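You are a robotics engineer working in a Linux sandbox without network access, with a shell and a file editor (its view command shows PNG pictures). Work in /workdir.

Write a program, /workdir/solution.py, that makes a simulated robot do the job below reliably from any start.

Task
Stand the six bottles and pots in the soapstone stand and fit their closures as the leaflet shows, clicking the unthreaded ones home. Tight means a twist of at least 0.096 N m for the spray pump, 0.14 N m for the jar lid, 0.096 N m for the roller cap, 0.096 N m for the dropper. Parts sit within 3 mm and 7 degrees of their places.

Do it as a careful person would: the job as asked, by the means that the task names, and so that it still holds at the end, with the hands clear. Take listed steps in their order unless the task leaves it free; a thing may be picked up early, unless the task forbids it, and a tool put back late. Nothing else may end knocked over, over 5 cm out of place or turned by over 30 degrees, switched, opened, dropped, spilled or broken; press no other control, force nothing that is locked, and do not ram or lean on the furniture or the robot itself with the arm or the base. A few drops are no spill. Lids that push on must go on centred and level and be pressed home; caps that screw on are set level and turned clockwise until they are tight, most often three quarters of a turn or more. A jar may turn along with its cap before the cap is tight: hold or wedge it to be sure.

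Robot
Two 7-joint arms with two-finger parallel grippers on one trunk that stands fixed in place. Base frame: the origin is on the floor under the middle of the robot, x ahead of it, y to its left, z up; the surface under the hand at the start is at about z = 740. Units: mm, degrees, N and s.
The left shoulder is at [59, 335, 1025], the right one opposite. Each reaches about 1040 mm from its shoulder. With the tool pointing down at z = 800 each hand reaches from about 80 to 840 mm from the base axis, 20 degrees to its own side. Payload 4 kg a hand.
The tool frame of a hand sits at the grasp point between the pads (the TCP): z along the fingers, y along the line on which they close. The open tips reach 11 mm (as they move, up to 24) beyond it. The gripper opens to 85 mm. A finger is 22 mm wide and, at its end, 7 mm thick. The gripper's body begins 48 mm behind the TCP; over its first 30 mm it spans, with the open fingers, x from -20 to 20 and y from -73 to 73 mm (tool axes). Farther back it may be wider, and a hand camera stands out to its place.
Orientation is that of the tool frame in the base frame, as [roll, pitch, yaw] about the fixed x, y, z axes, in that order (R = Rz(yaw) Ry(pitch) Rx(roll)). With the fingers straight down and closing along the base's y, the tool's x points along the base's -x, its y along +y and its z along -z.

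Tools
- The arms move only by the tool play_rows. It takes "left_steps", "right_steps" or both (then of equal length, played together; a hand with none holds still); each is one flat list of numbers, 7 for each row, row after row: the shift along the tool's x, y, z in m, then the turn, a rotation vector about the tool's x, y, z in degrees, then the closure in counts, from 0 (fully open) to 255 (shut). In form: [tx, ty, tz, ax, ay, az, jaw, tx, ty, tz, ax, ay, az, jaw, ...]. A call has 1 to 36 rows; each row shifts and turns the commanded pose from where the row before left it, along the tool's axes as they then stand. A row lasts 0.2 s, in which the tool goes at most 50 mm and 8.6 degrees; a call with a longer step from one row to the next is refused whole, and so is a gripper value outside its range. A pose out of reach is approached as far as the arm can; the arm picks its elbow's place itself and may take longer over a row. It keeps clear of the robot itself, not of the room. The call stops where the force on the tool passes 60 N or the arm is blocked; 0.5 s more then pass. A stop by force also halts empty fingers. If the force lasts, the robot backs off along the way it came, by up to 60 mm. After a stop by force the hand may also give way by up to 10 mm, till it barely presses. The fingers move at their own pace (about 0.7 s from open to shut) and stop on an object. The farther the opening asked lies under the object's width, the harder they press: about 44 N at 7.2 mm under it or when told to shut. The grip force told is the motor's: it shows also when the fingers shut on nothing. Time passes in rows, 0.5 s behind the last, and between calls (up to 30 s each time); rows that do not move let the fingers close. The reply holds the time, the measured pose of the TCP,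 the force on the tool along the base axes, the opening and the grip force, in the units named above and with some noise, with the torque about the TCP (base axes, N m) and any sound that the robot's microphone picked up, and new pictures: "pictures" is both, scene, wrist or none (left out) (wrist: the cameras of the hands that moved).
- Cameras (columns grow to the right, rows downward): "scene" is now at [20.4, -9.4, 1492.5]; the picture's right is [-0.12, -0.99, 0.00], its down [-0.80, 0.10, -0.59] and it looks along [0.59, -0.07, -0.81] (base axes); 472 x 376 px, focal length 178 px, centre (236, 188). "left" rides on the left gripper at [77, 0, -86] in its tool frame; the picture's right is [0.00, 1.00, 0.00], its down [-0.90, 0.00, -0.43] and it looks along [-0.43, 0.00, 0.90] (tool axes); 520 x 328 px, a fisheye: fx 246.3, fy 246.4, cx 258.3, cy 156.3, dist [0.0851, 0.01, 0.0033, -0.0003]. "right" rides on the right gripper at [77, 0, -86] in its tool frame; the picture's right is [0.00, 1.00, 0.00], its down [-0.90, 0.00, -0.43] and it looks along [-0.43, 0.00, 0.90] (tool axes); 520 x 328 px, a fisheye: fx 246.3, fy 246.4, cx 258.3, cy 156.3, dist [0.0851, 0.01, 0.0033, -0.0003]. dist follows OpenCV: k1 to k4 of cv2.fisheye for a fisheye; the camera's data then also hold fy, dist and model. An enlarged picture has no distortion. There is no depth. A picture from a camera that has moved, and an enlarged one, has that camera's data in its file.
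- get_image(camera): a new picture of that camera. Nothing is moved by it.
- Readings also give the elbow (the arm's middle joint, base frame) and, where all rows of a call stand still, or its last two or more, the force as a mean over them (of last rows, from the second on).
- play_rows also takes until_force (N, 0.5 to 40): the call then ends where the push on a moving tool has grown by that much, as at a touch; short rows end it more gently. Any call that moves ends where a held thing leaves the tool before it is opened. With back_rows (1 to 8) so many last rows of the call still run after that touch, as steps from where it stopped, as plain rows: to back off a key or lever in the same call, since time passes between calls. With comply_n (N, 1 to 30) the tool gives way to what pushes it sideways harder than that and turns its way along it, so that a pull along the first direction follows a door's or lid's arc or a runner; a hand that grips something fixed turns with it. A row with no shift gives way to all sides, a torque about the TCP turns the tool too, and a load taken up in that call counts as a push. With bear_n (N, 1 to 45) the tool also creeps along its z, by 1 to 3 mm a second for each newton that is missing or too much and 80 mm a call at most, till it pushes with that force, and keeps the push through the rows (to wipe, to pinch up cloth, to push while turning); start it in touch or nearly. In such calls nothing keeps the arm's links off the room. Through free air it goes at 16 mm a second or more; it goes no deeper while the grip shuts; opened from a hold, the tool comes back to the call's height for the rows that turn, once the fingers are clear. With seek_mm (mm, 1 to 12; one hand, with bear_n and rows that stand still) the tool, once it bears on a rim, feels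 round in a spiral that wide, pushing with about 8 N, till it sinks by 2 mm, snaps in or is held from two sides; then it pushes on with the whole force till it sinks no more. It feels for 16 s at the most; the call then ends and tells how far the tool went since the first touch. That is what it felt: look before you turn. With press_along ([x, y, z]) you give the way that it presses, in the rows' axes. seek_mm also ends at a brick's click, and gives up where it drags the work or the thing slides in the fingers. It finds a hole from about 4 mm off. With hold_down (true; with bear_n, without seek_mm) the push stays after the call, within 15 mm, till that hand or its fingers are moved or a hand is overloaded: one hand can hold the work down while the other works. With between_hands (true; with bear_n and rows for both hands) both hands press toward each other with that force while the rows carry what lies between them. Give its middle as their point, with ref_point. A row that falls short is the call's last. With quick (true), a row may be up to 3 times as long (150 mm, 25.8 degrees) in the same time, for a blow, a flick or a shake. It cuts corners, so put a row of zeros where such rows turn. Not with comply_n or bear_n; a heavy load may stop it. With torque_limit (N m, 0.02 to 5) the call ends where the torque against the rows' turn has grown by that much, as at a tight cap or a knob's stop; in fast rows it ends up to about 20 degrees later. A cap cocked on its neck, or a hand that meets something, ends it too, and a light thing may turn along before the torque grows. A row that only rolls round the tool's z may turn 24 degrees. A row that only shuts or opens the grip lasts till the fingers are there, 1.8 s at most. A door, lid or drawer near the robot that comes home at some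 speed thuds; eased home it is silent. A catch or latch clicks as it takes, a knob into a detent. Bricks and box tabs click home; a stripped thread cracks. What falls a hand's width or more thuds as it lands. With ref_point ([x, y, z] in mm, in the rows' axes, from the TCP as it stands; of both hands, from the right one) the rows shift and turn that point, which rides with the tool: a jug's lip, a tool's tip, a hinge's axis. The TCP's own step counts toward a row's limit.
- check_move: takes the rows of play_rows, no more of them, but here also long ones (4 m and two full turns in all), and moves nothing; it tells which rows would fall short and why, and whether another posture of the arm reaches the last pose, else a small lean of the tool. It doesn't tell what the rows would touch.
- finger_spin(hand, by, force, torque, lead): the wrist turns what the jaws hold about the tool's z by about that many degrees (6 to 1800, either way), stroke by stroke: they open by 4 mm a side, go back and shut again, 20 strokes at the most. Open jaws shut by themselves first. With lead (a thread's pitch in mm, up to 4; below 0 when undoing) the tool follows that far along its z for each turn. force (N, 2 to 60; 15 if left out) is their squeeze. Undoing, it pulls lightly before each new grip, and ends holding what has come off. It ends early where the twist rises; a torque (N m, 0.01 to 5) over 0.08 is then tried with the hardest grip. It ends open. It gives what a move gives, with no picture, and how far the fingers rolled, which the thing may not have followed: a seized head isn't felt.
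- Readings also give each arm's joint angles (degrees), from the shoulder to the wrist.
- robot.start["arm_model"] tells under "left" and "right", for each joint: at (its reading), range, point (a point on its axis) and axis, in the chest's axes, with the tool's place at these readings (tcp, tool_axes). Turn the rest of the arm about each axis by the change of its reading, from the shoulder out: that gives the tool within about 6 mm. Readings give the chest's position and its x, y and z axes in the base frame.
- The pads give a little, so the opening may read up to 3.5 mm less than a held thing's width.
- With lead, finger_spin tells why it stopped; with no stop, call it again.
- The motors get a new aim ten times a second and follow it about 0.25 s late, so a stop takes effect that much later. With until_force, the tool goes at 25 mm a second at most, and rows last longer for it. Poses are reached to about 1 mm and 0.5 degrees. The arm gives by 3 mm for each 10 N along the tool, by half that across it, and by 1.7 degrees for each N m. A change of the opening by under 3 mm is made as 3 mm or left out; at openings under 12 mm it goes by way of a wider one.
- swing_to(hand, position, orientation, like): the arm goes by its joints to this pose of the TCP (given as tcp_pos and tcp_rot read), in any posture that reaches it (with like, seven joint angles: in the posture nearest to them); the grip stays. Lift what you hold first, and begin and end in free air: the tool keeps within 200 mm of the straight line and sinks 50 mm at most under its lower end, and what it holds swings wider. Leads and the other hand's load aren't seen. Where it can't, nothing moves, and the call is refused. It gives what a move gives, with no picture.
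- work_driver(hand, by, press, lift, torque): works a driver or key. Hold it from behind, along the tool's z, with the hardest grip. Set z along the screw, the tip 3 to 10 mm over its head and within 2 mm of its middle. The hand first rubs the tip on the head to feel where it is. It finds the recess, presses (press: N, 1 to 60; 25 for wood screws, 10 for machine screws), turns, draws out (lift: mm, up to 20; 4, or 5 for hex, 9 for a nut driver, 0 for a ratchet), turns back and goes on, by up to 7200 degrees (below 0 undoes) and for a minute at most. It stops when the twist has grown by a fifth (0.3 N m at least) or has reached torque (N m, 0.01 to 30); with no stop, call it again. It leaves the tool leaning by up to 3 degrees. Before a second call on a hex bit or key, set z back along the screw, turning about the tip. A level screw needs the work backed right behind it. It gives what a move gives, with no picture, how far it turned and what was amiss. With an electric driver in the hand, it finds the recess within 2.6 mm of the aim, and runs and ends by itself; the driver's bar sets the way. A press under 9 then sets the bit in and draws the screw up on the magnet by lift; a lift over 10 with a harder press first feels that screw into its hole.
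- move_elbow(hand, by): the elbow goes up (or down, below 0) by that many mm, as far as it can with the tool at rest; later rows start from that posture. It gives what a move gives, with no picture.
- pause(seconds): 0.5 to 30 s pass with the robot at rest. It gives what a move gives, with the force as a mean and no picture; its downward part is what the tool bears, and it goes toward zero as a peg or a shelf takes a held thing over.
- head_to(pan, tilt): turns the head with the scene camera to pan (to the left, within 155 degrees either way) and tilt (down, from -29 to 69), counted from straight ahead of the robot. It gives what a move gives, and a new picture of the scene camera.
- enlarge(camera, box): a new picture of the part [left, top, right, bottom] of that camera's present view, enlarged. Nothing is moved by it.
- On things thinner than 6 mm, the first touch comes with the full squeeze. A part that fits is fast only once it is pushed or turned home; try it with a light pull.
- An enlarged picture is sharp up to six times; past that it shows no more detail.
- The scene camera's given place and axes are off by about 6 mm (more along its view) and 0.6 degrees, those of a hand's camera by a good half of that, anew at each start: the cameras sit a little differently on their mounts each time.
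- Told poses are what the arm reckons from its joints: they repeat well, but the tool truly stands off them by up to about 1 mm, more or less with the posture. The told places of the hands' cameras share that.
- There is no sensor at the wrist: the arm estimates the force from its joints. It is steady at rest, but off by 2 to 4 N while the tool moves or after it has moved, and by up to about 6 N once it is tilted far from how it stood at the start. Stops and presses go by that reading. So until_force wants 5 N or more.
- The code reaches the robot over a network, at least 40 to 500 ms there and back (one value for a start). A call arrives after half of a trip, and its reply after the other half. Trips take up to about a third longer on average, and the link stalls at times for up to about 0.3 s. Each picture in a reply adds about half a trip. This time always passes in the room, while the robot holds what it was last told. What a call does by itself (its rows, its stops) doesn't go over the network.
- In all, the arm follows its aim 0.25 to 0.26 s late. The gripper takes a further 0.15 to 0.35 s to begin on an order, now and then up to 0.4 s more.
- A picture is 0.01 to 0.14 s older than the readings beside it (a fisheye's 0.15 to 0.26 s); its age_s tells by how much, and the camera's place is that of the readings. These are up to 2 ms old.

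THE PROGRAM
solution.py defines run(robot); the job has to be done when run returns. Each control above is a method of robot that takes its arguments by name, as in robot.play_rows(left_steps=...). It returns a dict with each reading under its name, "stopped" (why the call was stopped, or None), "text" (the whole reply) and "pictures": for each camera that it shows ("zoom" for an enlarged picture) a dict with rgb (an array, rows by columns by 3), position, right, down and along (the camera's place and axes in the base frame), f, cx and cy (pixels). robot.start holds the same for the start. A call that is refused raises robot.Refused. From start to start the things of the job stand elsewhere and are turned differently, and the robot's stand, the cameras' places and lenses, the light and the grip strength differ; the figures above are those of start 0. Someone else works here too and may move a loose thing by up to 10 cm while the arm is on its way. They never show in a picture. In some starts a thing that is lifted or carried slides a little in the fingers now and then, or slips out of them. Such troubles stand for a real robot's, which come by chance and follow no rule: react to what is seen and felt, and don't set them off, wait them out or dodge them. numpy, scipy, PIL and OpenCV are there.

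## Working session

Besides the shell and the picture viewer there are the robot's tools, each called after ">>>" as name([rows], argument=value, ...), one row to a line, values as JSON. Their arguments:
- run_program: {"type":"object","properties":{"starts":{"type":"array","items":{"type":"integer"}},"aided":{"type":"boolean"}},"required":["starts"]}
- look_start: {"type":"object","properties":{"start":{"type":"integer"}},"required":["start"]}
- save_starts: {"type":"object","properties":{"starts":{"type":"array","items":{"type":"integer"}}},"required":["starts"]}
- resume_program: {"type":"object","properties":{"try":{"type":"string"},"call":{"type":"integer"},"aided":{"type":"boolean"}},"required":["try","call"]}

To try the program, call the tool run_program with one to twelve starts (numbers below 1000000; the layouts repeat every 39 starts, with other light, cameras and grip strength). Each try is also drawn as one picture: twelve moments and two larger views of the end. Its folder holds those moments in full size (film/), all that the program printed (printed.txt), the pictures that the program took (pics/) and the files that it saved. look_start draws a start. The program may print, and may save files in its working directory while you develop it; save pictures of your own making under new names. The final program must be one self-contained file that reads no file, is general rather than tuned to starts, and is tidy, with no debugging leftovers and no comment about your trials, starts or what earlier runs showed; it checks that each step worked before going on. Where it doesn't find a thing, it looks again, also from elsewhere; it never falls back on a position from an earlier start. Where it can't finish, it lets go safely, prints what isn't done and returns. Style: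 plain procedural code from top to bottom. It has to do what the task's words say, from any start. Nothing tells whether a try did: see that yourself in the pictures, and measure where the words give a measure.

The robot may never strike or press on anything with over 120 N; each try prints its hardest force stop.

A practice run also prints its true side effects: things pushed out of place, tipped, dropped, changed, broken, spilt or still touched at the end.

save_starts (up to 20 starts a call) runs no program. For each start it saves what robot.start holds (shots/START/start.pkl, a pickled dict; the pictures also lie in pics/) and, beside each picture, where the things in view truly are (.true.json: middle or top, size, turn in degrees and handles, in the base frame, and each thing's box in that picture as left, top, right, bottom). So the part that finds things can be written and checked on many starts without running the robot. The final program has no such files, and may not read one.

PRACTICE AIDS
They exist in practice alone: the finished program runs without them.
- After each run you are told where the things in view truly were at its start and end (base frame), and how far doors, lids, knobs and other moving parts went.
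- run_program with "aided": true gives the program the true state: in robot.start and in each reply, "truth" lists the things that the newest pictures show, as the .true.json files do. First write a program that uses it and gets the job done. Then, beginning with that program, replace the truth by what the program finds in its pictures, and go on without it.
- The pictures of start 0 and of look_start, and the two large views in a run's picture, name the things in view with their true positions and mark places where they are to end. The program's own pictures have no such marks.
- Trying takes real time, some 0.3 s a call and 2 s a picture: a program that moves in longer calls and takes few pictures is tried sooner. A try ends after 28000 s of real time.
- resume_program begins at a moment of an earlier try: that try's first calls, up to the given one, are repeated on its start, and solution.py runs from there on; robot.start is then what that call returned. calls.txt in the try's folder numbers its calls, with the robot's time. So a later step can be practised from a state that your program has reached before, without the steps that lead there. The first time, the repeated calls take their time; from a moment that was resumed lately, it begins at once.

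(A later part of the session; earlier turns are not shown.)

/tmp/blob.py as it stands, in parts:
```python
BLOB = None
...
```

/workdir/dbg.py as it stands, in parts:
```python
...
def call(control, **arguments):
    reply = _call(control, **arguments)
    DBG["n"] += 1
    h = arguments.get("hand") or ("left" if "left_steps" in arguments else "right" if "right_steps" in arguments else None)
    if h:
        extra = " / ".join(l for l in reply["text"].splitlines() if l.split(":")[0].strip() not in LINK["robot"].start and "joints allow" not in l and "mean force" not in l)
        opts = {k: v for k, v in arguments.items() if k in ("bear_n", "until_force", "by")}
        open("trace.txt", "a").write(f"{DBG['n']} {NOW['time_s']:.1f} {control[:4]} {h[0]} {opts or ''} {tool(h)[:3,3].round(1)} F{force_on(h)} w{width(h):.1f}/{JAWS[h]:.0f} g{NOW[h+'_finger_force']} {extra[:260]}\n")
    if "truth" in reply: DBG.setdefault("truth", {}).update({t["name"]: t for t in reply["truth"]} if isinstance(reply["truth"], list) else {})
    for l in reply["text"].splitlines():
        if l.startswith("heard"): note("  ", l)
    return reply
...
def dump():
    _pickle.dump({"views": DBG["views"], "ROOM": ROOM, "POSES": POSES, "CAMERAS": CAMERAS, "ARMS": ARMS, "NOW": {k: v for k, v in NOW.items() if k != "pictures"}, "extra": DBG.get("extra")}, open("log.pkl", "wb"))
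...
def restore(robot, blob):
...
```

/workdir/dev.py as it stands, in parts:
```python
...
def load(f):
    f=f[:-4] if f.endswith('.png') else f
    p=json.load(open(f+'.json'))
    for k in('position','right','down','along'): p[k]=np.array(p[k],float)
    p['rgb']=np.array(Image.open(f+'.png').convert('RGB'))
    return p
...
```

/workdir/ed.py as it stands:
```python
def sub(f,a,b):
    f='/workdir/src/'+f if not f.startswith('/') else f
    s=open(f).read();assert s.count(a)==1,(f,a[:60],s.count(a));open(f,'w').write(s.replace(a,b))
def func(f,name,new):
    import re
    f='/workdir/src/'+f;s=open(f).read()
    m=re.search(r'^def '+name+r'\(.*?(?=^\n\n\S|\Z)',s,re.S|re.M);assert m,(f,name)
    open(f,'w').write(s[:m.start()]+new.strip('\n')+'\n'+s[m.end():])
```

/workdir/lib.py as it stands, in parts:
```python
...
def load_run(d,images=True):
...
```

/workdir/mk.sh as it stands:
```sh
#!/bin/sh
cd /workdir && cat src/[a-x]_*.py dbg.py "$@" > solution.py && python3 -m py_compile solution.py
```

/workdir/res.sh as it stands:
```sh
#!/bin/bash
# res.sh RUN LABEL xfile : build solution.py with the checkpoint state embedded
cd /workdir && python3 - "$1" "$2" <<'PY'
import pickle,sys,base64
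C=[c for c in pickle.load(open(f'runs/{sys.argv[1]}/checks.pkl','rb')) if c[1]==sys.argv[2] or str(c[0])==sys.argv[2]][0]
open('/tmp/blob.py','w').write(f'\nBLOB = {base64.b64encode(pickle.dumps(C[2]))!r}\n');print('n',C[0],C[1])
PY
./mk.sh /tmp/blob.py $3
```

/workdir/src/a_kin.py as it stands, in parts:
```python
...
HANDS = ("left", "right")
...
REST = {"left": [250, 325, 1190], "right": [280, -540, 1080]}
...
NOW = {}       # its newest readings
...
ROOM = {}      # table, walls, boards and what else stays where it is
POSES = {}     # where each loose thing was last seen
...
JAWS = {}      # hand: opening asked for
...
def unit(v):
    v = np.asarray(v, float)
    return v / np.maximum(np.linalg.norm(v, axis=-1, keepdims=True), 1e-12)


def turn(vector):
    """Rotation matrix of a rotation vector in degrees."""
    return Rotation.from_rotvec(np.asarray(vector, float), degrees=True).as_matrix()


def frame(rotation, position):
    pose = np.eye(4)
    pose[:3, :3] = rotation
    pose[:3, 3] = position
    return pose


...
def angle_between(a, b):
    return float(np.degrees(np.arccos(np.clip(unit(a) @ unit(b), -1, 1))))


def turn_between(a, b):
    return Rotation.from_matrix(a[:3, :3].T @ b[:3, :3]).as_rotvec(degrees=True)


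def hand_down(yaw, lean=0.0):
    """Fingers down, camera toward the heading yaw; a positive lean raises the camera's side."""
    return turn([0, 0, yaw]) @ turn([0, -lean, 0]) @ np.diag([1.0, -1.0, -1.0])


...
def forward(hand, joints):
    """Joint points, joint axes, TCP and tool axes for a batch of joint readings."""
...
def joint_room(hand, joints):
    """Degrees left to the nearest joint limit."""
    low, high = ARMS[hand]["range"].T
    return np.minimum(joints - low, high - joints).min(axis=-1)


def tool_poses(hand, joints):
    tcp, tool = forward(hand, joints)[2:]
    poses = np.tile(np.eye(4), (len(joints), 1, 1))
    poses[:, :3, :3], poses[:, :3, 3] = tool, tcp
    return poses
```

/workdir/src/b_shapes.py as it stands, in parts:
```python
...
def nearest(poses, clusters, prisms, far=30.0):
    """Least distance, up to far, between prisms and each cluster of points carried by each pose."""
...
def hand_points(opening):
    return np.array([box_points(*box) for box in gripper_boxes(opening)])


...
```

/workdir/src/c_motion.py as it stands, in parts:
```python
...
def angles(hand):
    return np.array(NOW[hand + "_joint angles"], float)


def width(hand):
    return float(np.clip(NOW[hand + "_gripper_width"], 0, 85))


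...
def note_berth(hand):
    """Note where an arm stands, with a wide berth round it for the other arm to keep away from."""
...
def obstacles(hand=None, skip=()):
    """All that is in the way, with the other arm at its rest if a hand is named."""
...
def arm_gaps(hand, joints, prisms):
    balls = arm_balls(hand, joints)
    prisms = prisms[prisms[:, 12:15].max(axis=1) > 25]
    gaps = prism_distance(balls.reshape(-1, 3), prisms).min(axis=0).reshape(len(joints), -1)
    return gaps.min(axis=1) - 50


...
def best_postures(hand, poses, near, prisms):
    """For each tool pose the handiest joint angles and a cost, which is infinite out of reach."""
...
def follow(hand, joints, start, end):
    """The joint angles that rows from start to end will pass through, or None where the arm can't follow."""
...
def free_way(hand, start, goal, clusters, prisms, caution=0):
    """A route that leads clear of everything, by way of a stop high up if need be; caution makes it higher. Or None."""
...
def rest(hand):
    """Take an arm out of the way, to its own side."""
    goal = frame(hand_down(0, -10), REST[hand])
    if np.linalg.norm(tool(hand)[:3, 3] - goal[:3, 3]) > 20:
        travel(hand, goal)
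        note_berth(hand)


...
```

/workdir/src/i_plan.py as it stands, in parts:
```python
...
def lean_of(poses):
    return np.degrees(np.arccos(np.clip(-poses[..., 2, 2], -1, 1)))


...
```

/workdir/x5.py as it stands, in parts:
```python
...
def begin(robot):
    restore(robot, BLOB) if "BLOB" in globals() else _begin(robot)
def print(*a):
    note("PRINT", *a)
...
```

```bash
cd /workdir; cat src/e_room.py | sed -n 1,82p; ls runs/017_start4/film; sed -n 24,40p runs/017_start4/calls.txt | tr '\n' ';'; grep -h "leant\|blocked" runs/017_*/trace.txt | cut -c1-200
```

```text
def table_picture(views, height, step):
    """The plane at a height as the views show it, and the place (x, y) of each of its cells."""
    places = np.stack(np.meshgrid(np.arange(100, 1250, step), np.arange(-1100, 1100, step), indexing="ij"), axis=-1)
    picture = np.zeros(places.shape[:2] + (3,), np.uint8)
    for view in views:
        pixels = project(view, np.dstack([places, np.full(places.shape[:2], height)]))
        picture[inside(view, pixels)] = sample(view["rgb"], pixels[inside(view, pixels)])
    return picture, places


def blobs(mask, least):
    count, labels, stats, _ = cv2.connectedComponentsWithStats(mask.astype(np.uint8))
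    order = sorted(range(1, count), key=lambda k: -stats[k, cv2.CC_STAT_AREA])
    return [labels == k for k in order if stats[k, cv2.CC_STAT_AREA] >= least]


def block(low, high):
    middle, half = np.add(low, high) / 2, np.subtract(high, low) / 2
    return prism(frame(np.eye(3), middle), half[0], half[1], -half[2], half[2])


def note_leaflet(foot, margin):
    ROOM["leaflet"] = foot
    face = foot @ frame(turn([0, LEAFLET["lean"], 0]), [0, 0, 0]) @ frame(np.eye(3), [60, 0, 0])
    ROOM["fixtures"]["leaflet"] = prism(face, 60 + margin, LEAFLET["half"] + margin, -30, LEAFLET["high"])


def find_room(views):
    """Find the table's top between the walls, the leaflet and the boards."""
    step, top = 4, ROOM["top"]
    picture, places = table_picture(views, top, step)
    shade = tint(cv2.GaussianBlur(picture, (0, 0), 0.8))
    x, y = places[..., 0], places[..., 1]
    wood_tint = np.median(shade[(np.abs(x - 350) < 70) & (np.abs(y) < 250)], axis=0)
    wood = np.linalg.norm((shade - wood_tint) / [0.17, 0.32], axis=2) < 1
    wood = blobs(ndimage.binary_opening(wood, np.ones((2, 2))), 0)[0]
    front, back = x[wood.sum(axis=1) > 25, 0][[0, -1]]
    right, left = y[0, wood.sum(axis=0) > 25][[0, -1]]
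    ROOM.update(low=np.array([front, right]), high=np.array([back, left]))
    fixtures = ROOM["fixtures"]
    fixtures["table"] = block([front, right - 500, top - 100], [back + 500, left + 500, top])
    fixtures["back wall"] = block([back - 10, -2000, 0], [back + 500, 2000, 2500])
    fixtures["left wall"] = block([-500, left - 10, 0], [2000, left + 500, 2500])
    depth = np.where(wood, x, 0).max(axis=0)
    cut = (depth < back - 110) & (y[0] > right + 40) & (y[0] < left - 40)
    if cut.sum() < 25:
        raise Setback("the leaflet is not in view")
    foot = np.percentile(depth[cut], 55)
    span = y[0, blobs((cut & (depth < foot + 40))[None], 0)[0][0]]
    note_leaflet(frame(np.eye(3), [foot, span.mean(), top]), 20)
    bare = (~wood & (shade[..., 0] < wood_tint[0] - 0.1) & (x < back - 60)).astype(np.float32)
    size = 2 * np.array(BOARD["half"]) // step
    within, around = (ndimage.uniform_filter(bare, size + extra) for extra in (-2, 6))
    fit = (2.2 * within - 1.2 * around) * ((places > ROOM["low"] + 130) & (places < ROOM["high"] - 130)).all(axis=2)
    for number in range(2):
        middle = places[np.unravel_index(fit.argmax(), fit.shape)]
        fit[(np.abs(places - middle) < 2 * np.array(BOARD["half"]) + 60).all(axis=2)] = 0
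        ROOM["boards"][number] = frame(np.eye(3), [*middle, top + BOARD["high"]])
        fixtures[number] = prism(ROOM["boards"][number], *BOARD["half"], -BOARD["high"], 0)


def spot_stand(views):
    """The stand's rough pose, by the pattern of its dark pockets."""
    step, height = 3, ROOM["top"] + STAND["high"]
    picture, places = table_picture(views, height, step)
    grey = picture[..., 1:].mean(axis=2).astype(np.float32)
    grid = np.stack(np.meshgrid(*[np.arange(-48, 49) * step] * 2, indexing="ij"), axis=-1)
    on_table = ((places > ROOM["low"] + 60) & (places < ROOM["high"] - 60)).all(axis=2)[48:-48, 48:-48]
    best = (-1, None)
    for yaw in range(0, 360, 6):
        local = grid @ turn([0, 0, yaw])[:2, :2]
        pattern = np.ones(grid.shape[:2], np.float32)
        for name, place in POCKETS.items():
            pattern[np.abs(local - place).max(axis=2) < PARTS[name]["radius"]] = 0
        mask = (np.abs(local) < STAND["half"]).all(axis=2).astype(np.float32)
        scores = np.nan_to_num(cv2.matchTemplate(grey, pattern, cv2.TM_CCOEFF_NORMED, mask=mask), posinf=0) * on_table
        row, column = np.unravel_index(scores.argmax(), scores.shape)
        if scores.max() > best[0]:
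            best = (scores.max(), frame(turn([0, 0, yaw]), [*places[row + 48, column + 48], height]))
    return best
00_0s.png
01_28s.png
02_68s.png
03_101s.png
04_129s.png
05_178s.png
06_223s.png
07_315s.png
08_406s.png
09_502s.png
10_692s.png
11_750s.png
24 53.6 s pause;25 53.7 s enlarge;26 55.4 s play_rows;27 58.4 s swing_to;28 61.7 s swing_to;29 64.1 s play_rows;30 65.0 s play_rows;31 68.4 s swing_to;32 70.2 s play_rows;33 73.9 s swing_to;34 75.0 s pause;35 76.0 s play_rows;36 77.1 s pause;37 85.0 s play_rows;38 92.8 s play_rows;39 100.7 s play_rows;40 102.2 s play_rows;33 73.9 swin l  [ 573.8  244.9 1229.3] F[-2.5  0.9 -1.7] w35.9/32 g19.7 the left forearm leant on something, up to 40 N / stops so far: 1 / stopped (left hand): the arm was blocked; the commanded pose
35 76.0 play l  [ 572.   243.7 1227.5] F[-1.8  1.1 -1.1] w35.9/32 g19.6 the left forearm leant on something, up to 42 N / stops so far: 2 / stopped in row 2 (left hand): the arm was blocked; the comma
117 214.8 swin l  [ 249.5  324.7 1190. ] F[0.9 1.3 0.6] w34.7/34 g0.1 the left forearm leant on something, up to 14 N
```

View /workdir/runs/017_start4/film.png

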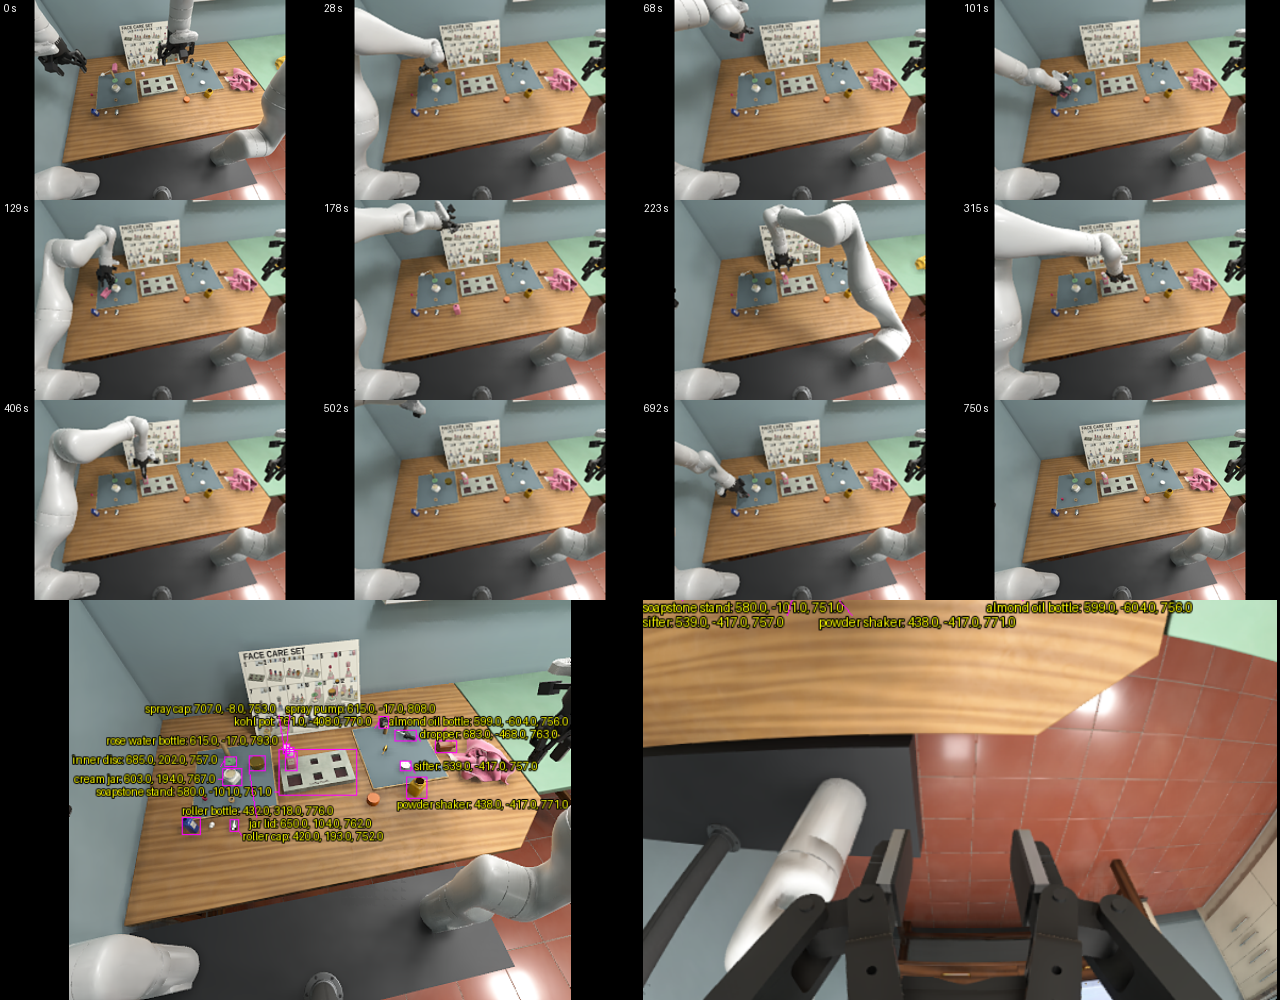

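```bash
cd /workdir; grep -l "forearm leant" runs/017_*/trace.txt; python3 - <<'E'
import pickle
print([c[:2] for c in pickle.load(open('runs/017_start4/checks.pkl','rb'))][:3])
E
python3 - <<'E'
exec(open('/workdir/ed.py').read())
sub('/workdir/dbg.py','''g{NOW[h+'_finger_force']} {extra[:260]}''','''g{NOW[h+'_finger_force']} J{angles(h).round()} {("LIKE" + str(np.round(arguments["like"]))) if "like" in arguments and np.abs(angles(h) - arguments["like"]).max() > 6 else ""} {extra[:260]}''')
E
cat > x8.py <<'E'
def run(robot):
    restore(robot, BLOB)
    for h in HANDS: note_berth(h)
    h = "left"; rng = np.random.default_rng(1); out = []
    JAWS[h] = width(h) - 3.5 if NOW[h + "_finger_force"] > 8 else width(h)
    cl = hand_points(60); pr = obstacles(h)
    while len(out) < 170:
        a = angles(h)
        b = a + rng.uniform(-1, 1, 7) * [20, 20, 15, 25, 60, 60, 170] * (rng.random(7) < 0.75)
        if len(out) % 5 == 4: b[6] = rng.uniform(-165, 165)
        if joint_room(h, b) < 3 or b[3] < 30 or abs(b[2]) > 35: continue
        J = np.linspace(a, b, 12); P = tool_poses(h, J); p = P[-1, :3, 3]
        if not (350 < p[0] < 680 and -200 < p[1] < 200 and 1000 < p[2] < 1250) or lean_of(P[-1]) > 75: continue
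        if nearest(P, cl, pr, 90).min() < 80 or arm_gaps(h, J, pr).min() < min(70, arm_gaps(h, J[:1], pr)[0] - 1): continue
        t = NOW["time_s"]
        try:
            r = call("swing_to", hand=h, position=p.tolist(), like=b.tolist(), orientation=Rotation.from_matrix(P[-1, :3, :3]).as_euler("xyz", True).tolist())
            out.append((a, b, angles(h), NOW["time_s"] - t, r["text"], width(h)))
        except Setback:
            out.append((a, b, None, 0, "", width(h)))
        _pickle.dump(out, open("swings.pkl", "wb"))
    dump()
E
./res.sh 017_start4 "begin rose water bottle" x8.py
```

```text
runs/017_start4/trace.txt
runs/017_start5/trace.txt
[(2, 'begin rose water bottle'), (42, 'begin rose water bottle'), (111, 'down rose water bottle')]
n 2 begin rose water bottle
```

>>> resume_program(try="017_start4", call=30)

```text
start 4: the program ran to its end; ended at 650 s after 170 calls; force stops 0; side effects: set spray is still touched; picture: runs/018_start4/film.png
truly, at the start (base frame, mm): soapstone stand middle [580.0, -101.0, 751.0], turned -89.0 degrees; rose water bottle middle [816.0, 201.0, 758.0], turned 84.0 degrees; roller bottle middle [432.0, 318.0, 776.0], turned -19.0 degrees; almond oil bottle middle [599.0, -604.0, 756.0], turned -100.0 degrees; cream jar middle [603.0, 194.0, 767.0], turned 138.0 degrees; kohl pot middle [761.0, -408.0, 770.0], turned -91.0 degrees; powder shaker middle [438.0, -417.0, 771.0], turned 32.0 degrees; inner disc middle [685.0, 202.0, 757.0], turned -10.0 degrees; spray pump middle [765.0, 268.0, 762.0], turned -57.0 degrees; spray nozzle middle [591.0, 361.0, 747.0], turned -64.0 degrees; spray cap middle [707.0, -8.0, 753.0], turned 39.0 degrees; jar lid middle [650.0, 104.0, 762.0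], turned -176.0 degrees; roller ball insert middle [435.0, 262.0, 748.0], turned -64.0 degrees; roller cap middle [420.0, 193.0, 752.0], turned 176.0 degrees; dropper middle [683.0, -468.0, 763.0], turned -63.0 degrees; sifter middle [539.0, -417.0, 757.0], turned -94.0 degrees
truly, at the end (base frame, mm): soapstone stand middle [580.0, -101.0, 751.0], turned -89.0 degrees; rose water bottle middle [464.0, -16.0, 1193.0], turned 178.0 degrees; roller bottle middle [432.0, 318.0, 776.0], turned -19.0 degrees; almond oil bottle middle [599.0, -604.0, 756.0], turned -100.0 degrees; cream jar middle [603.0, 194.0, 767.0], turned 138.0 degrees; kohl pot middle [761.0, -408.0, 770.0], turned -91.0 degrees; powder shaker middle [438.0, -417.0, 771.0], turned 32.0 degrees; inner disc middle [685.0, 202.0, 757.0], turned -10.0 degrees; spray pump middle [765.0, 268.0, 762.0], turned -57.0 degrees; spray nozzle middle [591.0, 361.0, 747.0], turned -64.0 degrees; spray cap middle [707.0, -8.0, 753.0], turned 39.0 degrees; jar lid middle [650.0, 104.0, 762.0], turned -176.0 degrees; roller ball insert middle [435.0, 262.0, 748.0], turned -64.0 degrees; roller cap middle [420.0, 193.0, 752.0], turned 176.0 degrees; dropper middle [683.0, -468.0, 763.0], turned -63.0 degrees; sifter middle [539.0, -417.0, 757.0], turned -94.0 degrees
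```

```bash
cd /workdir; cat > t53.py <<'E'
exec(open('lib.py').read())
load_run('018_start4',False)
S=pickle.load(open('runs/018_start4/swings.pkl','rb'));h='left'
rows=[]
for a,b,c,t,text,w in S:
    J=np.linspace(a,b,25);P=tool_poses(h,J);p=P[:,:3,3]
    up=P[:,2,:3]  # gravity in tool frame
    tilt=np.degrees(np.arccos(np.clip(up@up[0],-1,1)));tilt2=np.degrees(np.arccos(np.clip(up@up[-1],-1,1)))
    ex=(tilt+tilt2).max()-tilt[-1]
    dev=np.linalg.norm(p-np.linspace(p[0],p[-1],25),axis=1).max();sink=min(p[0,2],p[-1,2])-p[:,2].min()
    rows.append((c is None,0 if c is None else np.abs(c-b).max(),tilt[-1],tilt.max()-tilt[-1],ex,dev,sink,a[5],b[5],b[4]-a[4],b[6]-a[6],joint_room(h,b),t))
R=np.array(rows,float);np.set_printoptions(precision=0,suppress=True,linewidth=170)
print('refused',R[:,0].sum(),'off like>6',(R[:,1]>6).sum(),len(R))
print('ref off tilt over excess dev sink j6a j6b d5 d7 room t');print(R[R[:,0]>0][:30]);print(R[R[:,1]>6][:14])
G=R[(R[:,0]==0)&(R[:,1]<=6)];print('good max',G.max(axis=0),'min',G.min(axis=0));print(G[G[:,7]*G[:,8]<0][:8]);print(G[np.argsort(-G[:,4])[:6]])
E
python3 t53.py
```

```text
refused 34.0 off like>6 6 170
ref off tilt over excess dev sink j6a j6b d5 d7 room t
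[[   1.    0.   75.    0.   11.   40.    0.   86.   86.  -58.  -96.   31.    0.]
 [   1.    0.   62.    0.   21.   18.    8.   86.   86.  -27. -149.   31.    0.]
 [   1.    0.   72.    0.   18.   52.   14.  104.   55.  -55.  -99.   60.    0.]
 [   1.    0.  135.    5.   50.   30.    0.  -20.   13.  -39. -160.   49.    0.]
 [   1.    0.   74.    0.    4.   10.    0.   26.    3.   21. -102.   34.    0.]
 [   1.    0.  110.    8.   73.   11.    0.   26.   26.   46. -261.   20.    0.]
 [   1.    0.   96.    0.   28.   21.    7.   26.   14.  -59. -109.   34.    0.]
 [   1.    0.   98.    0.    8.   12.    0.   25.   20.   48. -159.   25.    0.]
 [   1.    0.   36.    0.    1.   38.   15.   25.  -28.   -2.    0.   19.    0.]
 [   1.    0.   50.   68.  180.    3.    0.   25.   31.  -12. -289.   37.    0.]
 [   1.    0.   98.    6.   56.   15.    1.   25.    6.  -30. -170.   25.    0.]
 [   1.    0.  120.    9.   70.    9.    0.   -6.   -6.  -56. -165.   37.    0.]
 [   1.    0.   79.    0.    3.    7.    0.   12.   12.    0.  100.   13.    0.]
 [   1.    0.   97.    0.    6.    7.    0.   12.    1.   43. -163.   31.    0.]
 [   1.    0.   60.    0.    1.   11.    0.   12.   18.   34. -101.   32.    0.]
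 [   1.    0.  124.    0.   38.   79.   69.   33.  -21.   59.  116.    8.    0.]
 [   1.    0.   13.    0.    4.   33.   18.   33.  -10.   22.  -61.   35.    0.]
 [   1.    0.   71.    0.   11.   38.    0.   16.  -25.  -39. -105.   13.    0.]
 [   1.    0.   70.    0.   24.   21.    0.   51.   62.  -42. -133.   38.    0.]
 [   1.    0.   69.    0.    1.   11.    1.   13.   24.  -31.  113.   33.    0.]
 [   1.    0.   76.    0.    2.   19.    0.   13.   42.   33.  -87.   32.    0.]
 [   1.    0.  105.    0.   10.    6.    0.   13.   24.   20. -148.   18.    0.]
 [   1.    0.   57.    0.    0.   14.    0.   13.    0.    0.   51.   32.    0.]
 [   1.    0.   11.    0.   11.   43.   36.   13.  -30.   39.  -76.   38.    0.]
 [   1.    0.   29.    0.    3.   38.   20.   13.  -33.   23.  -22.   36.    0.]
 [   1.    0.  126.    0.   13.    8.    0.   13.   35.   11.  151.   33.    0.]
 [   1.    0.   76.    0.    1.   75.   61.   46.   -5.   58.    0.   30.    0.]
 [   1.    0.  135.    0.   22.   14.    0.   46.   46.   35.  144.   15.    0.]
 [   1.    0.   69.   48.  137.   18.    0.   49.   49.   40.  213.   35.    0.]
 [   1.    0.   99.    4.   51.   13.    0.   83.   83.    0.  191.   34.    0.]]
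[[  0.   7.  30.   0.   0.   8.   0.  16.  23.  18. -50.  26.   4.]
 [  0.   7.  26.   0.   3.  22.   2.  42.  51.  47. -83.  26.   5.]
 [  0.   6.  34.   0.   0.  12.   0.  27.  48.  20.  51.  17.   4.]
 [  0.   7.  46.   0.   0.   8.   0.  49.  38.   0.  50.  15.   3.]
 [  0.  11.  19.   0.   0.  12.   0.  38.  38.   0.   0.  31.   2.]
 [  0.   6.  43.   0.   0.   7.   0.  37.  25.   0.  49.  18.   3.]]
good max [  0.   6. 108.   5.  41.  55.  11. 108. 108.  54. 163.  71.  12.] min [   0.    0.    1.    0.    0.    0.    0.  -34.  -34.  -58. -196.    4.    1.]
[[  0.   1.  46.   0.   1.  17.   0.  27. -19.   0. -40.  32.   3.]
 [  0.   1.  95.   0.   4.  40.   7. -13.  26.  41.  57.  34.   6.]
 [  0.   3.  38.   0.   0.  18.   1.  25.  -6. -17.  -6.  25.   3.]
 [  0.   2.  15.   0.   0.  13.   0.  -6.  31.   0.   0.  22.   3.]
 [  0.   1.  33.   0.   0.   6.   0.   6.  -6. -22.  61.  37.   4.]
 [  0.   1.  32.   0.   0.  17.   1.  -6.  45.   0.   0.  45.   3.]
 [  0.   2.  24.   0.   0.   7.   0.  24.  -8.  -2.  13.  32.   2.]
 [  0.   2.  19.   0.   0.  18.   3. -34.  17.   9.   7.  32.   4.]]
[[   0.    3.   77.    1.   41.    5.    0.   30.   20.    0. -196.   44.   12.]
 [   0.    1.   89.    0.   29.   33.    2.   45.   73.  -43. -124.   44.    9.]
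 [   0.    5.  105.    0.   21.    1.    0.   77.   71.    0. -161.   45.   10.]
 [   0.    1.  108.    0.   15.    1.    0.   77.   77.    7.  137.   40.    9.]
 [   0.    3.   79.    0.   15.   11.    6.   72.   31.    0.  120.    8.    7.]
 [   0.    2.   79.    0.   14.    5.    0.   30.   30.  -27. -112.   46.    7.]]
```

```bash
cd /workdir; cat > t54.py <<'E'
exec(open('lib.py').read())
from scipy.stats import rankdata
load_run('018_start4',False)
S=pickle.load(open('runs/018_start4/swings.pkl','rb'));h='left'
y=np.array([s[2] is None for s in S])
def auc(f): r=rankdata(f);return (r[y].mean()-(y.sum()+1)/2)/(~y).sum()
PP=[tool_poses(h,np.linspace(a,b,25)) for a,b,*_ in S];U=np.array([P[:,2,:3] for P in PP])
V=unit(np.random.default_rng(0).normal(size=(3000,3)))
A=np.degrees(np.arccos(np.clip(U@V.T,-1,1)))
for nm,F in (('excess',A.max(1)-np.maximum(A[:,0],A[:,-1])),('end',A[:,-1]),('max',A.max(1)),('rise',A.max(1)-A[:,0])):
    sc=[auc(F[:,k]) for k in range(len(V))];k=np.argmax(sc);print(nm,round(sc[k],3),V[k])
a=np.array([s[0] for s in S]);b=np.array([s[1] for s in S])
feat={'absd%d'%k:np.abs(b-a)[:,k] for k in range(7)};feat.update({'b%d'%k:b[:,k] for k in range(7)});feat.update({'absb%d'%k:np.abs(b[:,k]) for k in range(7)})
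feat['lean_end']=np.array([lean_of(P[-1]) for P in PP]);feat['lean_max']=np.array([lean_of(P).max() for P in PP]);feat['lean0']=np.array([lean_of(P[0]) for P in PP])
feat['lean_ex']=np.array([lean_of(P).max()-lean_of(P[[0,-1]]).max() for P in PP])
feat['rot']=np.array([np.linalg.norm(turn_between(P[0],P[-1])) for P in PP])
def slerpdev(P):
    t=turn_between(P[0],P[-1]);Q=[P[0][:3,:3]@turn(t*s) for s in np.linspace(0,1,25)]
    return max(min(np.linalg.norm(turn_between(p,q)) for q in Q[::2]) for p in P[::3]),max(angle_between(p[2,:3],q[2]) for p,q in zip(P,Q))
sd=np.array([slerpdev(P) for P in PP]);feat['slerp']=sd[:,0];feat['slerpup']=sd[:,1]
feat['dev']=np.array([np.linalg.norm(P[:,:3,3]-np.linspace(P[0,:3,3],P[-1,:3,3],25),axis=1).max() for P in PP])
feat['tilt']=np.array([angle_between(u[0],u[-1]) for u in U])
print(sorted([(round(auc(f),2),k) for k,f in feat.items()])[::-1][:9])
for k in np.nonzero(y)[0][:0]: print(a[k].round(),b[k].round())
T=np.array([s[3] for s in S]);D=np.abs(b-a)
X=np.c_[D.max(1),np.ones(len(D))][~y];print(np.linalg.lstsq(X,T[~y],rcond=None)[0],np.std(T[~y]-X@np.linalg.lstsq(X,T[~y],rcond=None)[0]))
import matplotlib
E
python3 t54.py 2>&1 | grep -v Error | head
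```

```text
excess 0.765 [ 0.22 -0.67  0.7 ]
end 0.662 [-0.1   0.14 -0.99]
max 0.796 [ 0.83 -0.44  0.35]
rise 0.711 [-0.29  0.22  0.93]
[(np.float64(0.86), 'slerp'), (np.float64(0.84), 'slerpup'), (np.float64(0.82), 'tilt'), (np.float64(0.81), 'rot'), (np.float64(0.81), 'absd6'), (np.float64(0.74), 'absd4'), (np.float64(0.72), 'dev'), (np.float64(0.69), 'absb4'), (np.float64(0.68), 'absb2')]
[0.05 0.94] 0.6087318122927579
Traceback (most recent call last):
  File "/workdir/t54.py", line 27, in <module>
    import matplotlib
```

```bash
cd /workdir; cat >> t54.py <<'E'
E
sed -i 's/^import matplotlib//' t54.py; cat >> t54.py <<'E'
np.set_printoptions(precision=0,suppress=True,linewidth=200)
for key in ('slerp','slerpup'):
    o=np.argsort(feat[key]);print(key,' '.join(('R' if y[k] else '')+str(int(feat[key][k])) for k in o[50:]))
fol=[]
for k in range(len(S)):
    p=follow(h,a[k],PP[k][0],PP[k][-1]);fol.append(-1 if p is None else np.abs(p[-1]-b[k]).max())
fol=np.array(fol);print('follow miss refused',np.sort(fol[y]));print('ok',np.sort(fol[~y])[[0,1,2,3,4,5,-20,-15,-12,-10,-8,-6,-4,-2,-1]])
for k in np.nonzero(y&(feat['slerp']<14))[0]: print(a[k],b[k],feat['slerp'][k].round(),feat['rot'][k].round(),lean_of(PP[k][::6]),PP[k][[0,-1],:3,3].ravel())
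E
python3 t54.py | tail -n +7
```

```text
slerp 2 2 2 R2 2 2 2 2 2 2 2 2 2 2 2 2 2 R2 2 2 3 3 3 3 3 3 3 3 3 3 3 3 3 3 3 3 R3 3 3 3 3 3 4 4 R4 4 4 4 4 R4 4 4 4 R4 4 4 R5 5 R5 5 5 R5 R5 5 5 R6 6 6 R6 6 6 6 6 6 6 6 6 R6 6 6 7 7 7 7 7 R7 7 R7 8 R8 8 8 9 9 9 9 R9 R10 R10 11 R11 R13 13 R13 13 13 R14 R14 15 R20 R91 R93 94 R94 R100 R101 R109 R109 R130 R151
slerpup 0 0 0 1 1 1 1 1 1 1 R1 1 1 1 1 1 1 1 1 1 1 1 1 1 1 1 1 1 1 R1 1 1 2 2 2 2 2 2 2 2 2 2 2 R2 2 2 2 2 2 2 2 2 2 2 2 R2 2 R3 3 3 R3 R3 R3 3 3 3 R3 4 4 R4 R4 4 4 4 4 4 5 5 5 5 5 5 5 6 R6 6 6 R6 6 6 6 7 R7 R7 8 8 8 R9 R9 R9 R9 10 R10 10 11 11 R12 13 R14 R19 83 R104 R106 R111 R117 R120 R122 R128 R129 R140
follow miss refused [ -1.  -1.  -1.  -1.  -1.  -1.  -1.  -1.  -1.  -1.  -1.  -1.   2.   2.   3.   3.   4.   5.   8.  13.  28.  31.  38.  40.  43.  53.  63.  64.  71.  76.  84.  96. 169. 182.]
ok [-1.  0.  0.  0.  1.  1. 25. 27. 30. 32. 34. 37. 44. 51. 67.]
[ 12.  31. -12.  61.  -6.  86. 112.] [  9.  39. -12.  55. -64.  86.  15.] 13.0 116.0 [13. 27. 42. 57. 71.] [ 545.   98. 1075.  531.  -95. 1238.]
[  8.  11. -27. 111.  69.  26. 105.] [ -4.  21. -27. 111.  90.   3.   3.] 5.0 92.0 [51. 51. 51. 51. 50.] [ 585.  119. 1083.  631.  117. 1024.]
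[  8.  11. -27. 111.  69.  26. 105.] [  5.  11. -25. 111.  10.  14.  -4.] 8.0 169.0 [51. 46. 44. 43. 45.] [ 585.  119. 1083.  550.   64. 1059.]
[  8.  11. -26. 120. 102.  25. 156.] [  8.  18. -26. 120. 150.  20.  -3.] 8.0 116.0 [57. 59. 60. 60. 60.] [ 580.  139. 1066.  588.   51. 1041.]
[  8.  11. -26. 120. 102.  25. 156.] [ 13.  12. -26. 120. 100. -28. 156.] 2.0 57.0 [57. 52. 49. 50. 53.] [ 580.  139. 1066.  359.  -94. 1047.]
[ -8.   2. -27. 114. -95.  12.  44.] [ -8.   0. -22. 132. -95.  12. 144.] 5.0 96.0 [66. 62. 58. 54. 49.] [ 572.   84. 1184.  485.  156. 1031.]
[ -8.   2. -27. 114. -95.  12.  44.] [  10.   17.  -24.  114.  -52.    1. -119.] 6.0 121.0 [66. 61. 56. 53. 50.] [ 572.   84. 1184.  552.   10. 1031.]
[  -5.    8.  -30.  132. -145.   12.  100.] [   2.    8.  -26.  113. -112.   18.   -1.] 4.0 66.0 [52. 57. 62. 66. 69.] [ 491.   91. 1015.  551.  -13. 1175.]
[   5.    9.  -26.  126. -109.   33.   51.] [  4.  12. -26. 110. -86. -10. -10.] 8.0 56.0 [65. 59. 56. 56. 59.] [ 410.  -65. 1094.  622.   89. 1120.]
[  -8.    4.  -18.  137. -122.   16.   63.] [   6.    7.  -19.  117. -162.  -25.  -42.] 6.0 135.0 [50. 48. 44. 39. 32.] [ 488.  182. 1001.  503.  170. 1005.]
[ -0.  -3. -13. 118. -14.  51.  -3.] [   3.    2.    1.  107.  -57.   62. -136.] 13.0 164.0 [18. 24. 33. 42. 52.] [ 374.  198. 1015.  452.   86. 1152.]
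[  15.   22.  -30.  109. -111.   13.  -10.] [  10.   30.  -33.  109. -142.   24.  103.] 5.0 76.0 [61. 63. 66. 68. 71.] [ 476. -151. 1078.  536. -151. 1079.]
[  15.   22.  -30.  109. -111.   13.  -10.] [  6.  32. -30. 113. -77.  42. -97.] 7.0 77.0 [61. 61. 61. 62. 62.] [ 476. -151. 1078.  358. -125. 1004.]
[  15.   22.  -30.  109. -111.   13.  -10.] [  15.   25.  -22.  110.  -90.   24. -157.] 6.0 134.0 [61. 60. 59. 58. 56.] [ 476. -151. 1078.  473. -119. 1022.]
[  15.   22.  -30.  109. -111.   13.  -10.] [   9.   10.  -18.  113. -111.    0.   42.] 4.0 57.0 [61. 59. 58. 58. 58.] [ 476. -151. 1078.  589.   60. 1107.]
[  15.   22.  -30.  109. -111.   13.  -10.] [ 15.  22. -30. 107. -72. -30. -86.] 11.0 54.0 [61. 54. 52. 55. 62.] [ 476. -151. 1078.  624.    8. 1091.]
[  15.   22.  -30.  109. -111.   13.  -10.] [  5.  22. -30. 109. -87. -33. -31.] 4.0 54.0 [61. 54. 50. 50. 54.] [ 476. -151. 1078.  648.  151. 1047.]
[  15.   22.  -30.  109. -111.   13.  -10.] [ 14.  22. -32. 109. -99.  35. 142.] 10.0 162.0 [61. 64. 67. 69. 72.] [ 476. -151. 1078.  385. -196. 1133.]
[  -8.    8.  -14.  134. -124.   46.  -73.] [  8.   8. -14. 115. -67.  -5. -73.] 10.0 77.0 [74. 62. 54. 52. 59.] [ 517.  101. 1108.  607.  133. 1114.]
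[  -8.    8.  -14.  134. -124.   46.  -73.] [ -1.   2. -14. 130. -89.  46.  71.] 12.0 180.0 [74. 72. 69. 66. 62.] [ 517.  101. 1108.  402.   23. 1089.]
[ 14.   8.  -5. 117. -80.  38. -69.] [ 14.   8.   0. 104. -59.  10.  -7.] 6.0 91.0 [57. 55. 56. 58. 63.] [ 468.  -10. 1093.  652.  132. 1179.]
[  5.  17. -16. 113. -88.  -8. -18.] [  5.  17. -22. 106. -72.  -8. -93.] 3.0 60.0 [50. 53. 55. 57. 60.] [ 634.  160. 1031.  661.   92. 1104.]
```

```bash
cd /workdir; python3 - <<'E'
import pickle
S=pickle.load(open('runs/018_start4/swings.pkl','rb'))
R=[(s[0].tolist(),s[1].round(1).tolist()) for s in S if s[2] is None]
R=R[3:]
open('x8.py','w').write(f'''
PAIRS = {R!r}
def run(robot):
    restore(robot, BLOB)
    for h in HANDS: note_berth(h)
    h = "left"; out = []; JAWS[h] = width(h) - 3.5
    cl = hand_points(60); pr = obstacles(h)
    def go(b, tag):
        a = angles(h); J = np.linspace(a, b, 20)
        if nearest(tool_poses(h, J), cl, pr, 90).min() < 50 or arm_gaps(h, J, pr).min() < 40: return False
        done, step = 0.0, 1.0
        while done < 1:
            s = min(1, done + step); like = a + s * (b - a); P = tool_poses(h, like[None])[0]; before = angles(h); t = NOW["time_s"]
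            try:
                call("swing_to", hand=h, position=P[:3, 3].tolist(), like=like.tolist(), orientation=Rotation.from_matrix(P[:3, :3]).as_euler("xyz", True).tolist())
                out.append((tag, before, like, angles(h), NOW["time_s"] - t)); done = s
            except Setback:
                out.append((tag, before, like, None, 0)); step /= 2
                if step < 0.02: return False
        return True
    for k, (a, b) in enumerate(PAIRS):
        if go(np.array(a), ("to", k)): go(np.array(b), ("on", k))
        _pickle.dump(out, open("swings.pkl", "wb"))
    dump()
''')
E
./res.sh 017_start4 "begin rose water bottle" x8.py
```

```text
n 2 begin rose water bottle
```

>>> resume_program(try="017_start4", call=30)

```text
start 4: the program ran to its end; ended at 684 s after 231 calls; force stops 0; side effects: set spray is still touched; picture: runs/019_start4/film.png
truly, at the start (base frame, mm): soapstone stand middle [580.0, -101.0, 751.0], turned -89.0 degrees; rose water bottle middle [816.0, 201.0, 758.0], turned 84.0 degrees; roller bottle middle [432.0, 318.0, 776.0], turned -19.0 degrees; almond oil bottle middle [599.0, -604.0, 756.0], turned -100.0 degrees; cream jar middle [603.0, 194.0, 767.0], turned 138.0 degrees; kohl pot middle [761.0, -408.0, 770.0], turned -91.0 degrees; powder shaker middle [438.0, -417.0, 771.0], turned 32.0 degrees; inner disc middle [685.0, 202.0, 757.0], turned -10.0 degrees; spray pump middle [765.0, 268.0, 762.0], turned -57.0 degrees; spray nozzle middle [591.0, 361.0, 747.0], turned -64.0 degrees; spray cap middle [707.0, -8.0, 753.0], turned 39.0 degrees; jar lid middle [650.0, 104.0, 762.0], turned -176.0 degrees; roller ball insert middle [435.0, 262.0, 748.0], turned -64.0 degrees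; roller cap middle [420.0, 193.0, 752.0], turned 176.0 degrees; dropper middle [683.0, -468.0, 763.0], turned -63.0 degrees; sifter middle [539.0, -417.0, 757.0], turned -94.0 degrees
truly, at the end (base frame, mm): soapstone stand middle [580.0, -101.0, 751.0], turned -89.0 degrees; rose water bottle middle [671.0, 85.0, 1107.0], turned -117.0 degrees; roller bottle middle [432.0, 318.0, 776.0], turned -19.0 degrees; almond oil bottle middle [599.0, -604.0, 756.0], turned -100.0 degrees; cream jar middle [603.0, 194.0, 767.0], turned 138.0 degrees; kohl pot middle [761.0, -408.0, 770.0], turned -91.0 degrees; powder shaker middle [438.0, -417.0, 771.0], turned 32.0 degrees; inner disc middle [685.0, 202.0, 757.0], turned -10.0 degrees; spray pump middle [765.0, 268.0, 762.0], turned -57.0 degrees; spray nozzle middle [591.0, 361.0, 747.0], turned -64.0 degrees; spray cap middle [707.0, -8.0, 753.0], turned 39.0 degrees; jar lid middle [650.0, 104.0, 762.0], turned -176.0 degrees; roller ball insert middle [435.0, 262.0, 748.0], turned -64.0 degrees; roller cap middle [420.0, 193.0, 752.0], turned 176.0 degrees; dropper middle [683.0, -468.0, 763.0], turned -63.0 degrees; sifter middle [539.0, -417.0, 757.0], turned -94.0 degrees
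```

```bash
cd /workdir; python3 - <<'E'
import pickle,numpy as np,itertools
np.set_printoptions(precision=0,suppress=True,linewidth=200)
S=pickle.load(open('runs/019_start4/swings.pkl','rb'))
for tag,g in itertools.groupby(S,key=lambda s:s[0]):
    g=list(g)
    if len(g)>1: print(tag,' '.join(('R' if s[3] is None else '')+str(int(np.abs(s[2]-s[1]).max())) for s in g[:16]),'off',max([np.abs(s[3]-s[2]).max().round() for s in g if s[3] is not None] or [0]))
for s in S:
    if s[3] is None and np.abs(s[2]-s[1]).max()<32: print(s[1],s[2])
E
```

```text
('on', 0) R159 79 82 off 4.0
('to', 1) R218 109 R108 54 55 off 1.0
('on', 1) R103 51 R54 28 29 off 3.0
('to', 2) R99 R49 24 22 23 25 off 2.0
('on', 2) R260 130 129 off 2.0
('to', 3) R260 130 130 off 1.0
('on', 3) R109 54 54 off 4.0
('to', 4) R155 77 R78 40 38 off 2.0
('on', 4) R158 79 80 off 3.0
('to', 5) R156 78 79 off 3.0
('on', 5) R52 26 25 off 2.0
('to', 6) R53 26 26 off 4.0
('on', 6) R288 R144 72 72 72 72 off 2.0
('to', 7) R287 R143 71 71 72 71 off 2.0
('on', 7) R169 R84 42 42 R43 22 22 21 22 off 4.0
('on', 8) R159 79 R82 R42 22 23 23 18 off 6.0
('on', 9) R99 49 R51 26 25 off 2.0
('to', 10) R99 49 50 off 5.0
('on', 10) R163 81 79 off 6.0
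('to', 11) R213 R106 53 60 52 54 off 7.0
('on', 11) R97 48 49 off 2.0
('on', 12) R116 R58 29 29 27 30 off 3.0
('to', 13) R114 R57 28 29 27 29 off 3.0
('on', 13) R61 30 30 off 1.0
('to', 14) R72 36 44 off 9.0
('on', 14) R104 R52 26 26 27 27 off 5.0
('to', 15) R149 R74 37 R38 19 23 18 17 18 18 off 6.0
('on', 15) R133 66 66 off 8.0
('to', 16) R126 63 63 off 1.0
('on', 17) R88 44 43 off 1.0
('to', 18) R86 43 42 off 2.0
('on', 18) R148 R74 37 35 36 36 off 1.0
('to', 19) R146 73 R73 36 36 off 1.0
('on', 19) R50 25 26 off 11.0
('to', 20) R40 20 21 off 1.0
('on', 20) R76 R38 19 21 19 18 off 3.0
('to', 21) R77 R38 19 20 18 28 off 9.0
('on', 21) R45 22 22 off 2.0
('to', 22) R44 22 22 off 1.0
('on', 22) R150 R75 37 39 37 38 off 3.0
('to', 23) R215 107 107 off 1.0
('on', 23) R58 29 28 off 2.0
('to', 24) R55 27 27 off 2.0
('on', 24) R144 72 72 off 2.0
('on', 25) R212 106 107 off 4.0
('to', 26) R216 108 108 off 1.0
('on', 26) R190 95 95 off 2.0
('on', 27) R183 91 92 off 3.0
('to', 28) R183 91 91 off 1.0
('on', 28) R61 30 29 off 3.0
('to', 29) R69 34 35 off 7.0
('on', 29) R164 82 R81 40 43 off 9.0
('on', 30) R73 36 37 off 3.0
```

```bash
cd /workdir; awk '$1>=108 && $1<=120' runs/017_start5/trace.txt | cut -c1-150; cat > t55.py <<'E'
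exec(open('lib.py').read())
L=load_run('017_start5',False)
V=[v for v in L['views'] if v['n']<=117 and v['hand']=='left'][-1];j=V['joints'];print(V['n'],j)
print('left wall y',ROOM['fixtures']['left wall'][10]-ROOM['fixtures']['left wall'][13],'back',ROOM['fixtures']['back wall'][9]-ROOM['fixtures']['back wall'][12])
POSES.clear();POSES.update(V['poses']);pr=obstacles('left')
g=frame(hand_down(0,-10),REST['left']);p,c=best_postures('left',[g],j,pr);print(p,c)
legs=free_way('left',(tool_poses('left',j[None])[0],j),(g,p[0]),hand_points(35),pr)
for pose,q in legs: print(pose[:3,3],q)
q=[q for _,q in legs if q is not None][0];J=np.linspace(j,q,8);print(forward('left',J)[0][:,[3,5]].reshape(-1,6).round(),arm_gaps('left',J,pr))
L=load_run('017_start4',False);print('left wall y',ROOM['fixtures']['left wall'][10]-ROOM['fixtures']['left wall'][13])
E
python3 t55.py; python3 - <<'E'
import json,glob
for s in (0,4,5):
    names=set()
    for f in glob.glob(f'/workdir/shots/{s}/pics/*.true.json'):
        j=json.load(open(f));T=j if isinstance(j,list) else j.get('things',j)
        names|={t['name'] for t in T}
    print(s,len(names))
E
grep -n "def head_to\|head_to" src/*.py | head -3; ls runs | head -30 | tr '\n' ' '
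```

```text
110 196.8 play l  [589.4 -51.  876.3] F[ 0.1 -1.9  0.3] w34.7/34 g0.1 
113 200.6 play l  [ 589.5  -51.6 1057.3] F[-0.6 -0.9  0.3] w34.7/34 g0.1 
114 204.1 swin l  [ 781.9  -68.7 1359.5] F[-6.6 -1.8 -2.3] w34.7/34 g0.1 
115 208.1 swin l  [ 843.6  275.6 1482. ] F[-6.3 -0.9 -2.2] w34.7/34 g0.0 
116 211.3 swin l  [ 635.5  433.6 1307.1] F[-3.   1.2 -0.7] w34.7/34 g0.0 
117 214.8 swin l  [ 249.5  324.7 1190. ] F[0.9 1.3 0.6] w34.7/34 g0.1 the left forearm leant on something, up to 14 N
118 216.3 play r  [ 280.1 -540.  1079.8] F[0.4 0.3 0.7] w37.7/38 g0.1 
119 220.4 swin r  [ 487.9 -110.2  903.1] F[1.  1.2 0.5] w37.7/38 g0.1 
120 223.4 play r {'until_force': 9} [ 488.2 -110.   859. ] F[0.4 0.2 3. ] w37.7/38 g0.0 
112 [ 20.9  61.3   7.2  49.7 134.6 -83.3 -65.7]
left wall y 482.0 back 954.0
[[  0.82  -9.02   0.    89.08  -0.15 109.94  -0.84]] [3.46]
[ 590.13  -51.07 1057.13] None
[ 250.  325. 1190.] [  0.82  -9.02   0.    89.08  -0.15 109.94  -0.84]
[ 250.  325. 1190.] None
[[ 407.  203. 1226.  689.  121. 1115.]
 [ 374.  233. 1288.  667.  161. 1199.]
 [ 329.  262. 1341.  630.  200. 1275.]
 [ 274.  289. 1385.  581.  236. 1342.]
 [ 211.  310. 1417.  522.  268. 1399.]
 [ 141.  326. 1438.  454.  295. 1444.]
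 [  68.  335. 1446.  380.  314. 1476.]
 [  -6.  336. 1441.  304.  325. 1495.]] [67.37 70.31 73.02 75.87 78.69 60.1  65.93 83.38]
left wall y 466.0
0 16
4 16
5 16
src/g_look.py:105:    whole = make_view(call("head_to", pan=ahead + pan, tilt=tilt)["pictures"]["scene"])
002_start1 004_start0 005_start0 006_start0 007_start14 007_start22 007_start4 008_start0 009_start0 009_start32 010_start0 010_start10 010_start14 010_start18 010_start19 010_start21 010_start27 010_start3 010_start30 010_start33 010_start6 010_start9 011_start27 011_start6 011_start9 012_start9 013_start9 014_start0 014_start1 014_start10 
```

```bash
cd /workdir; cat > x9.py <<'E'
def run(robot):
    from PIL import Image
    begin(robot)
    ims = []
    for h, y in (("right", -1),):
        rest(h)
    for pan, tilt in ((45, 0), (0, 0), (-50, 10)):
        r = call("head_to", pan=pan, tilt=tilt)["pictures"]["scene"]; ims.append(r)
    _pickle.dump(ims, open("heads.pkl", "wb"))
E
./mk.sh x9.py
```

```text
(no output)
```

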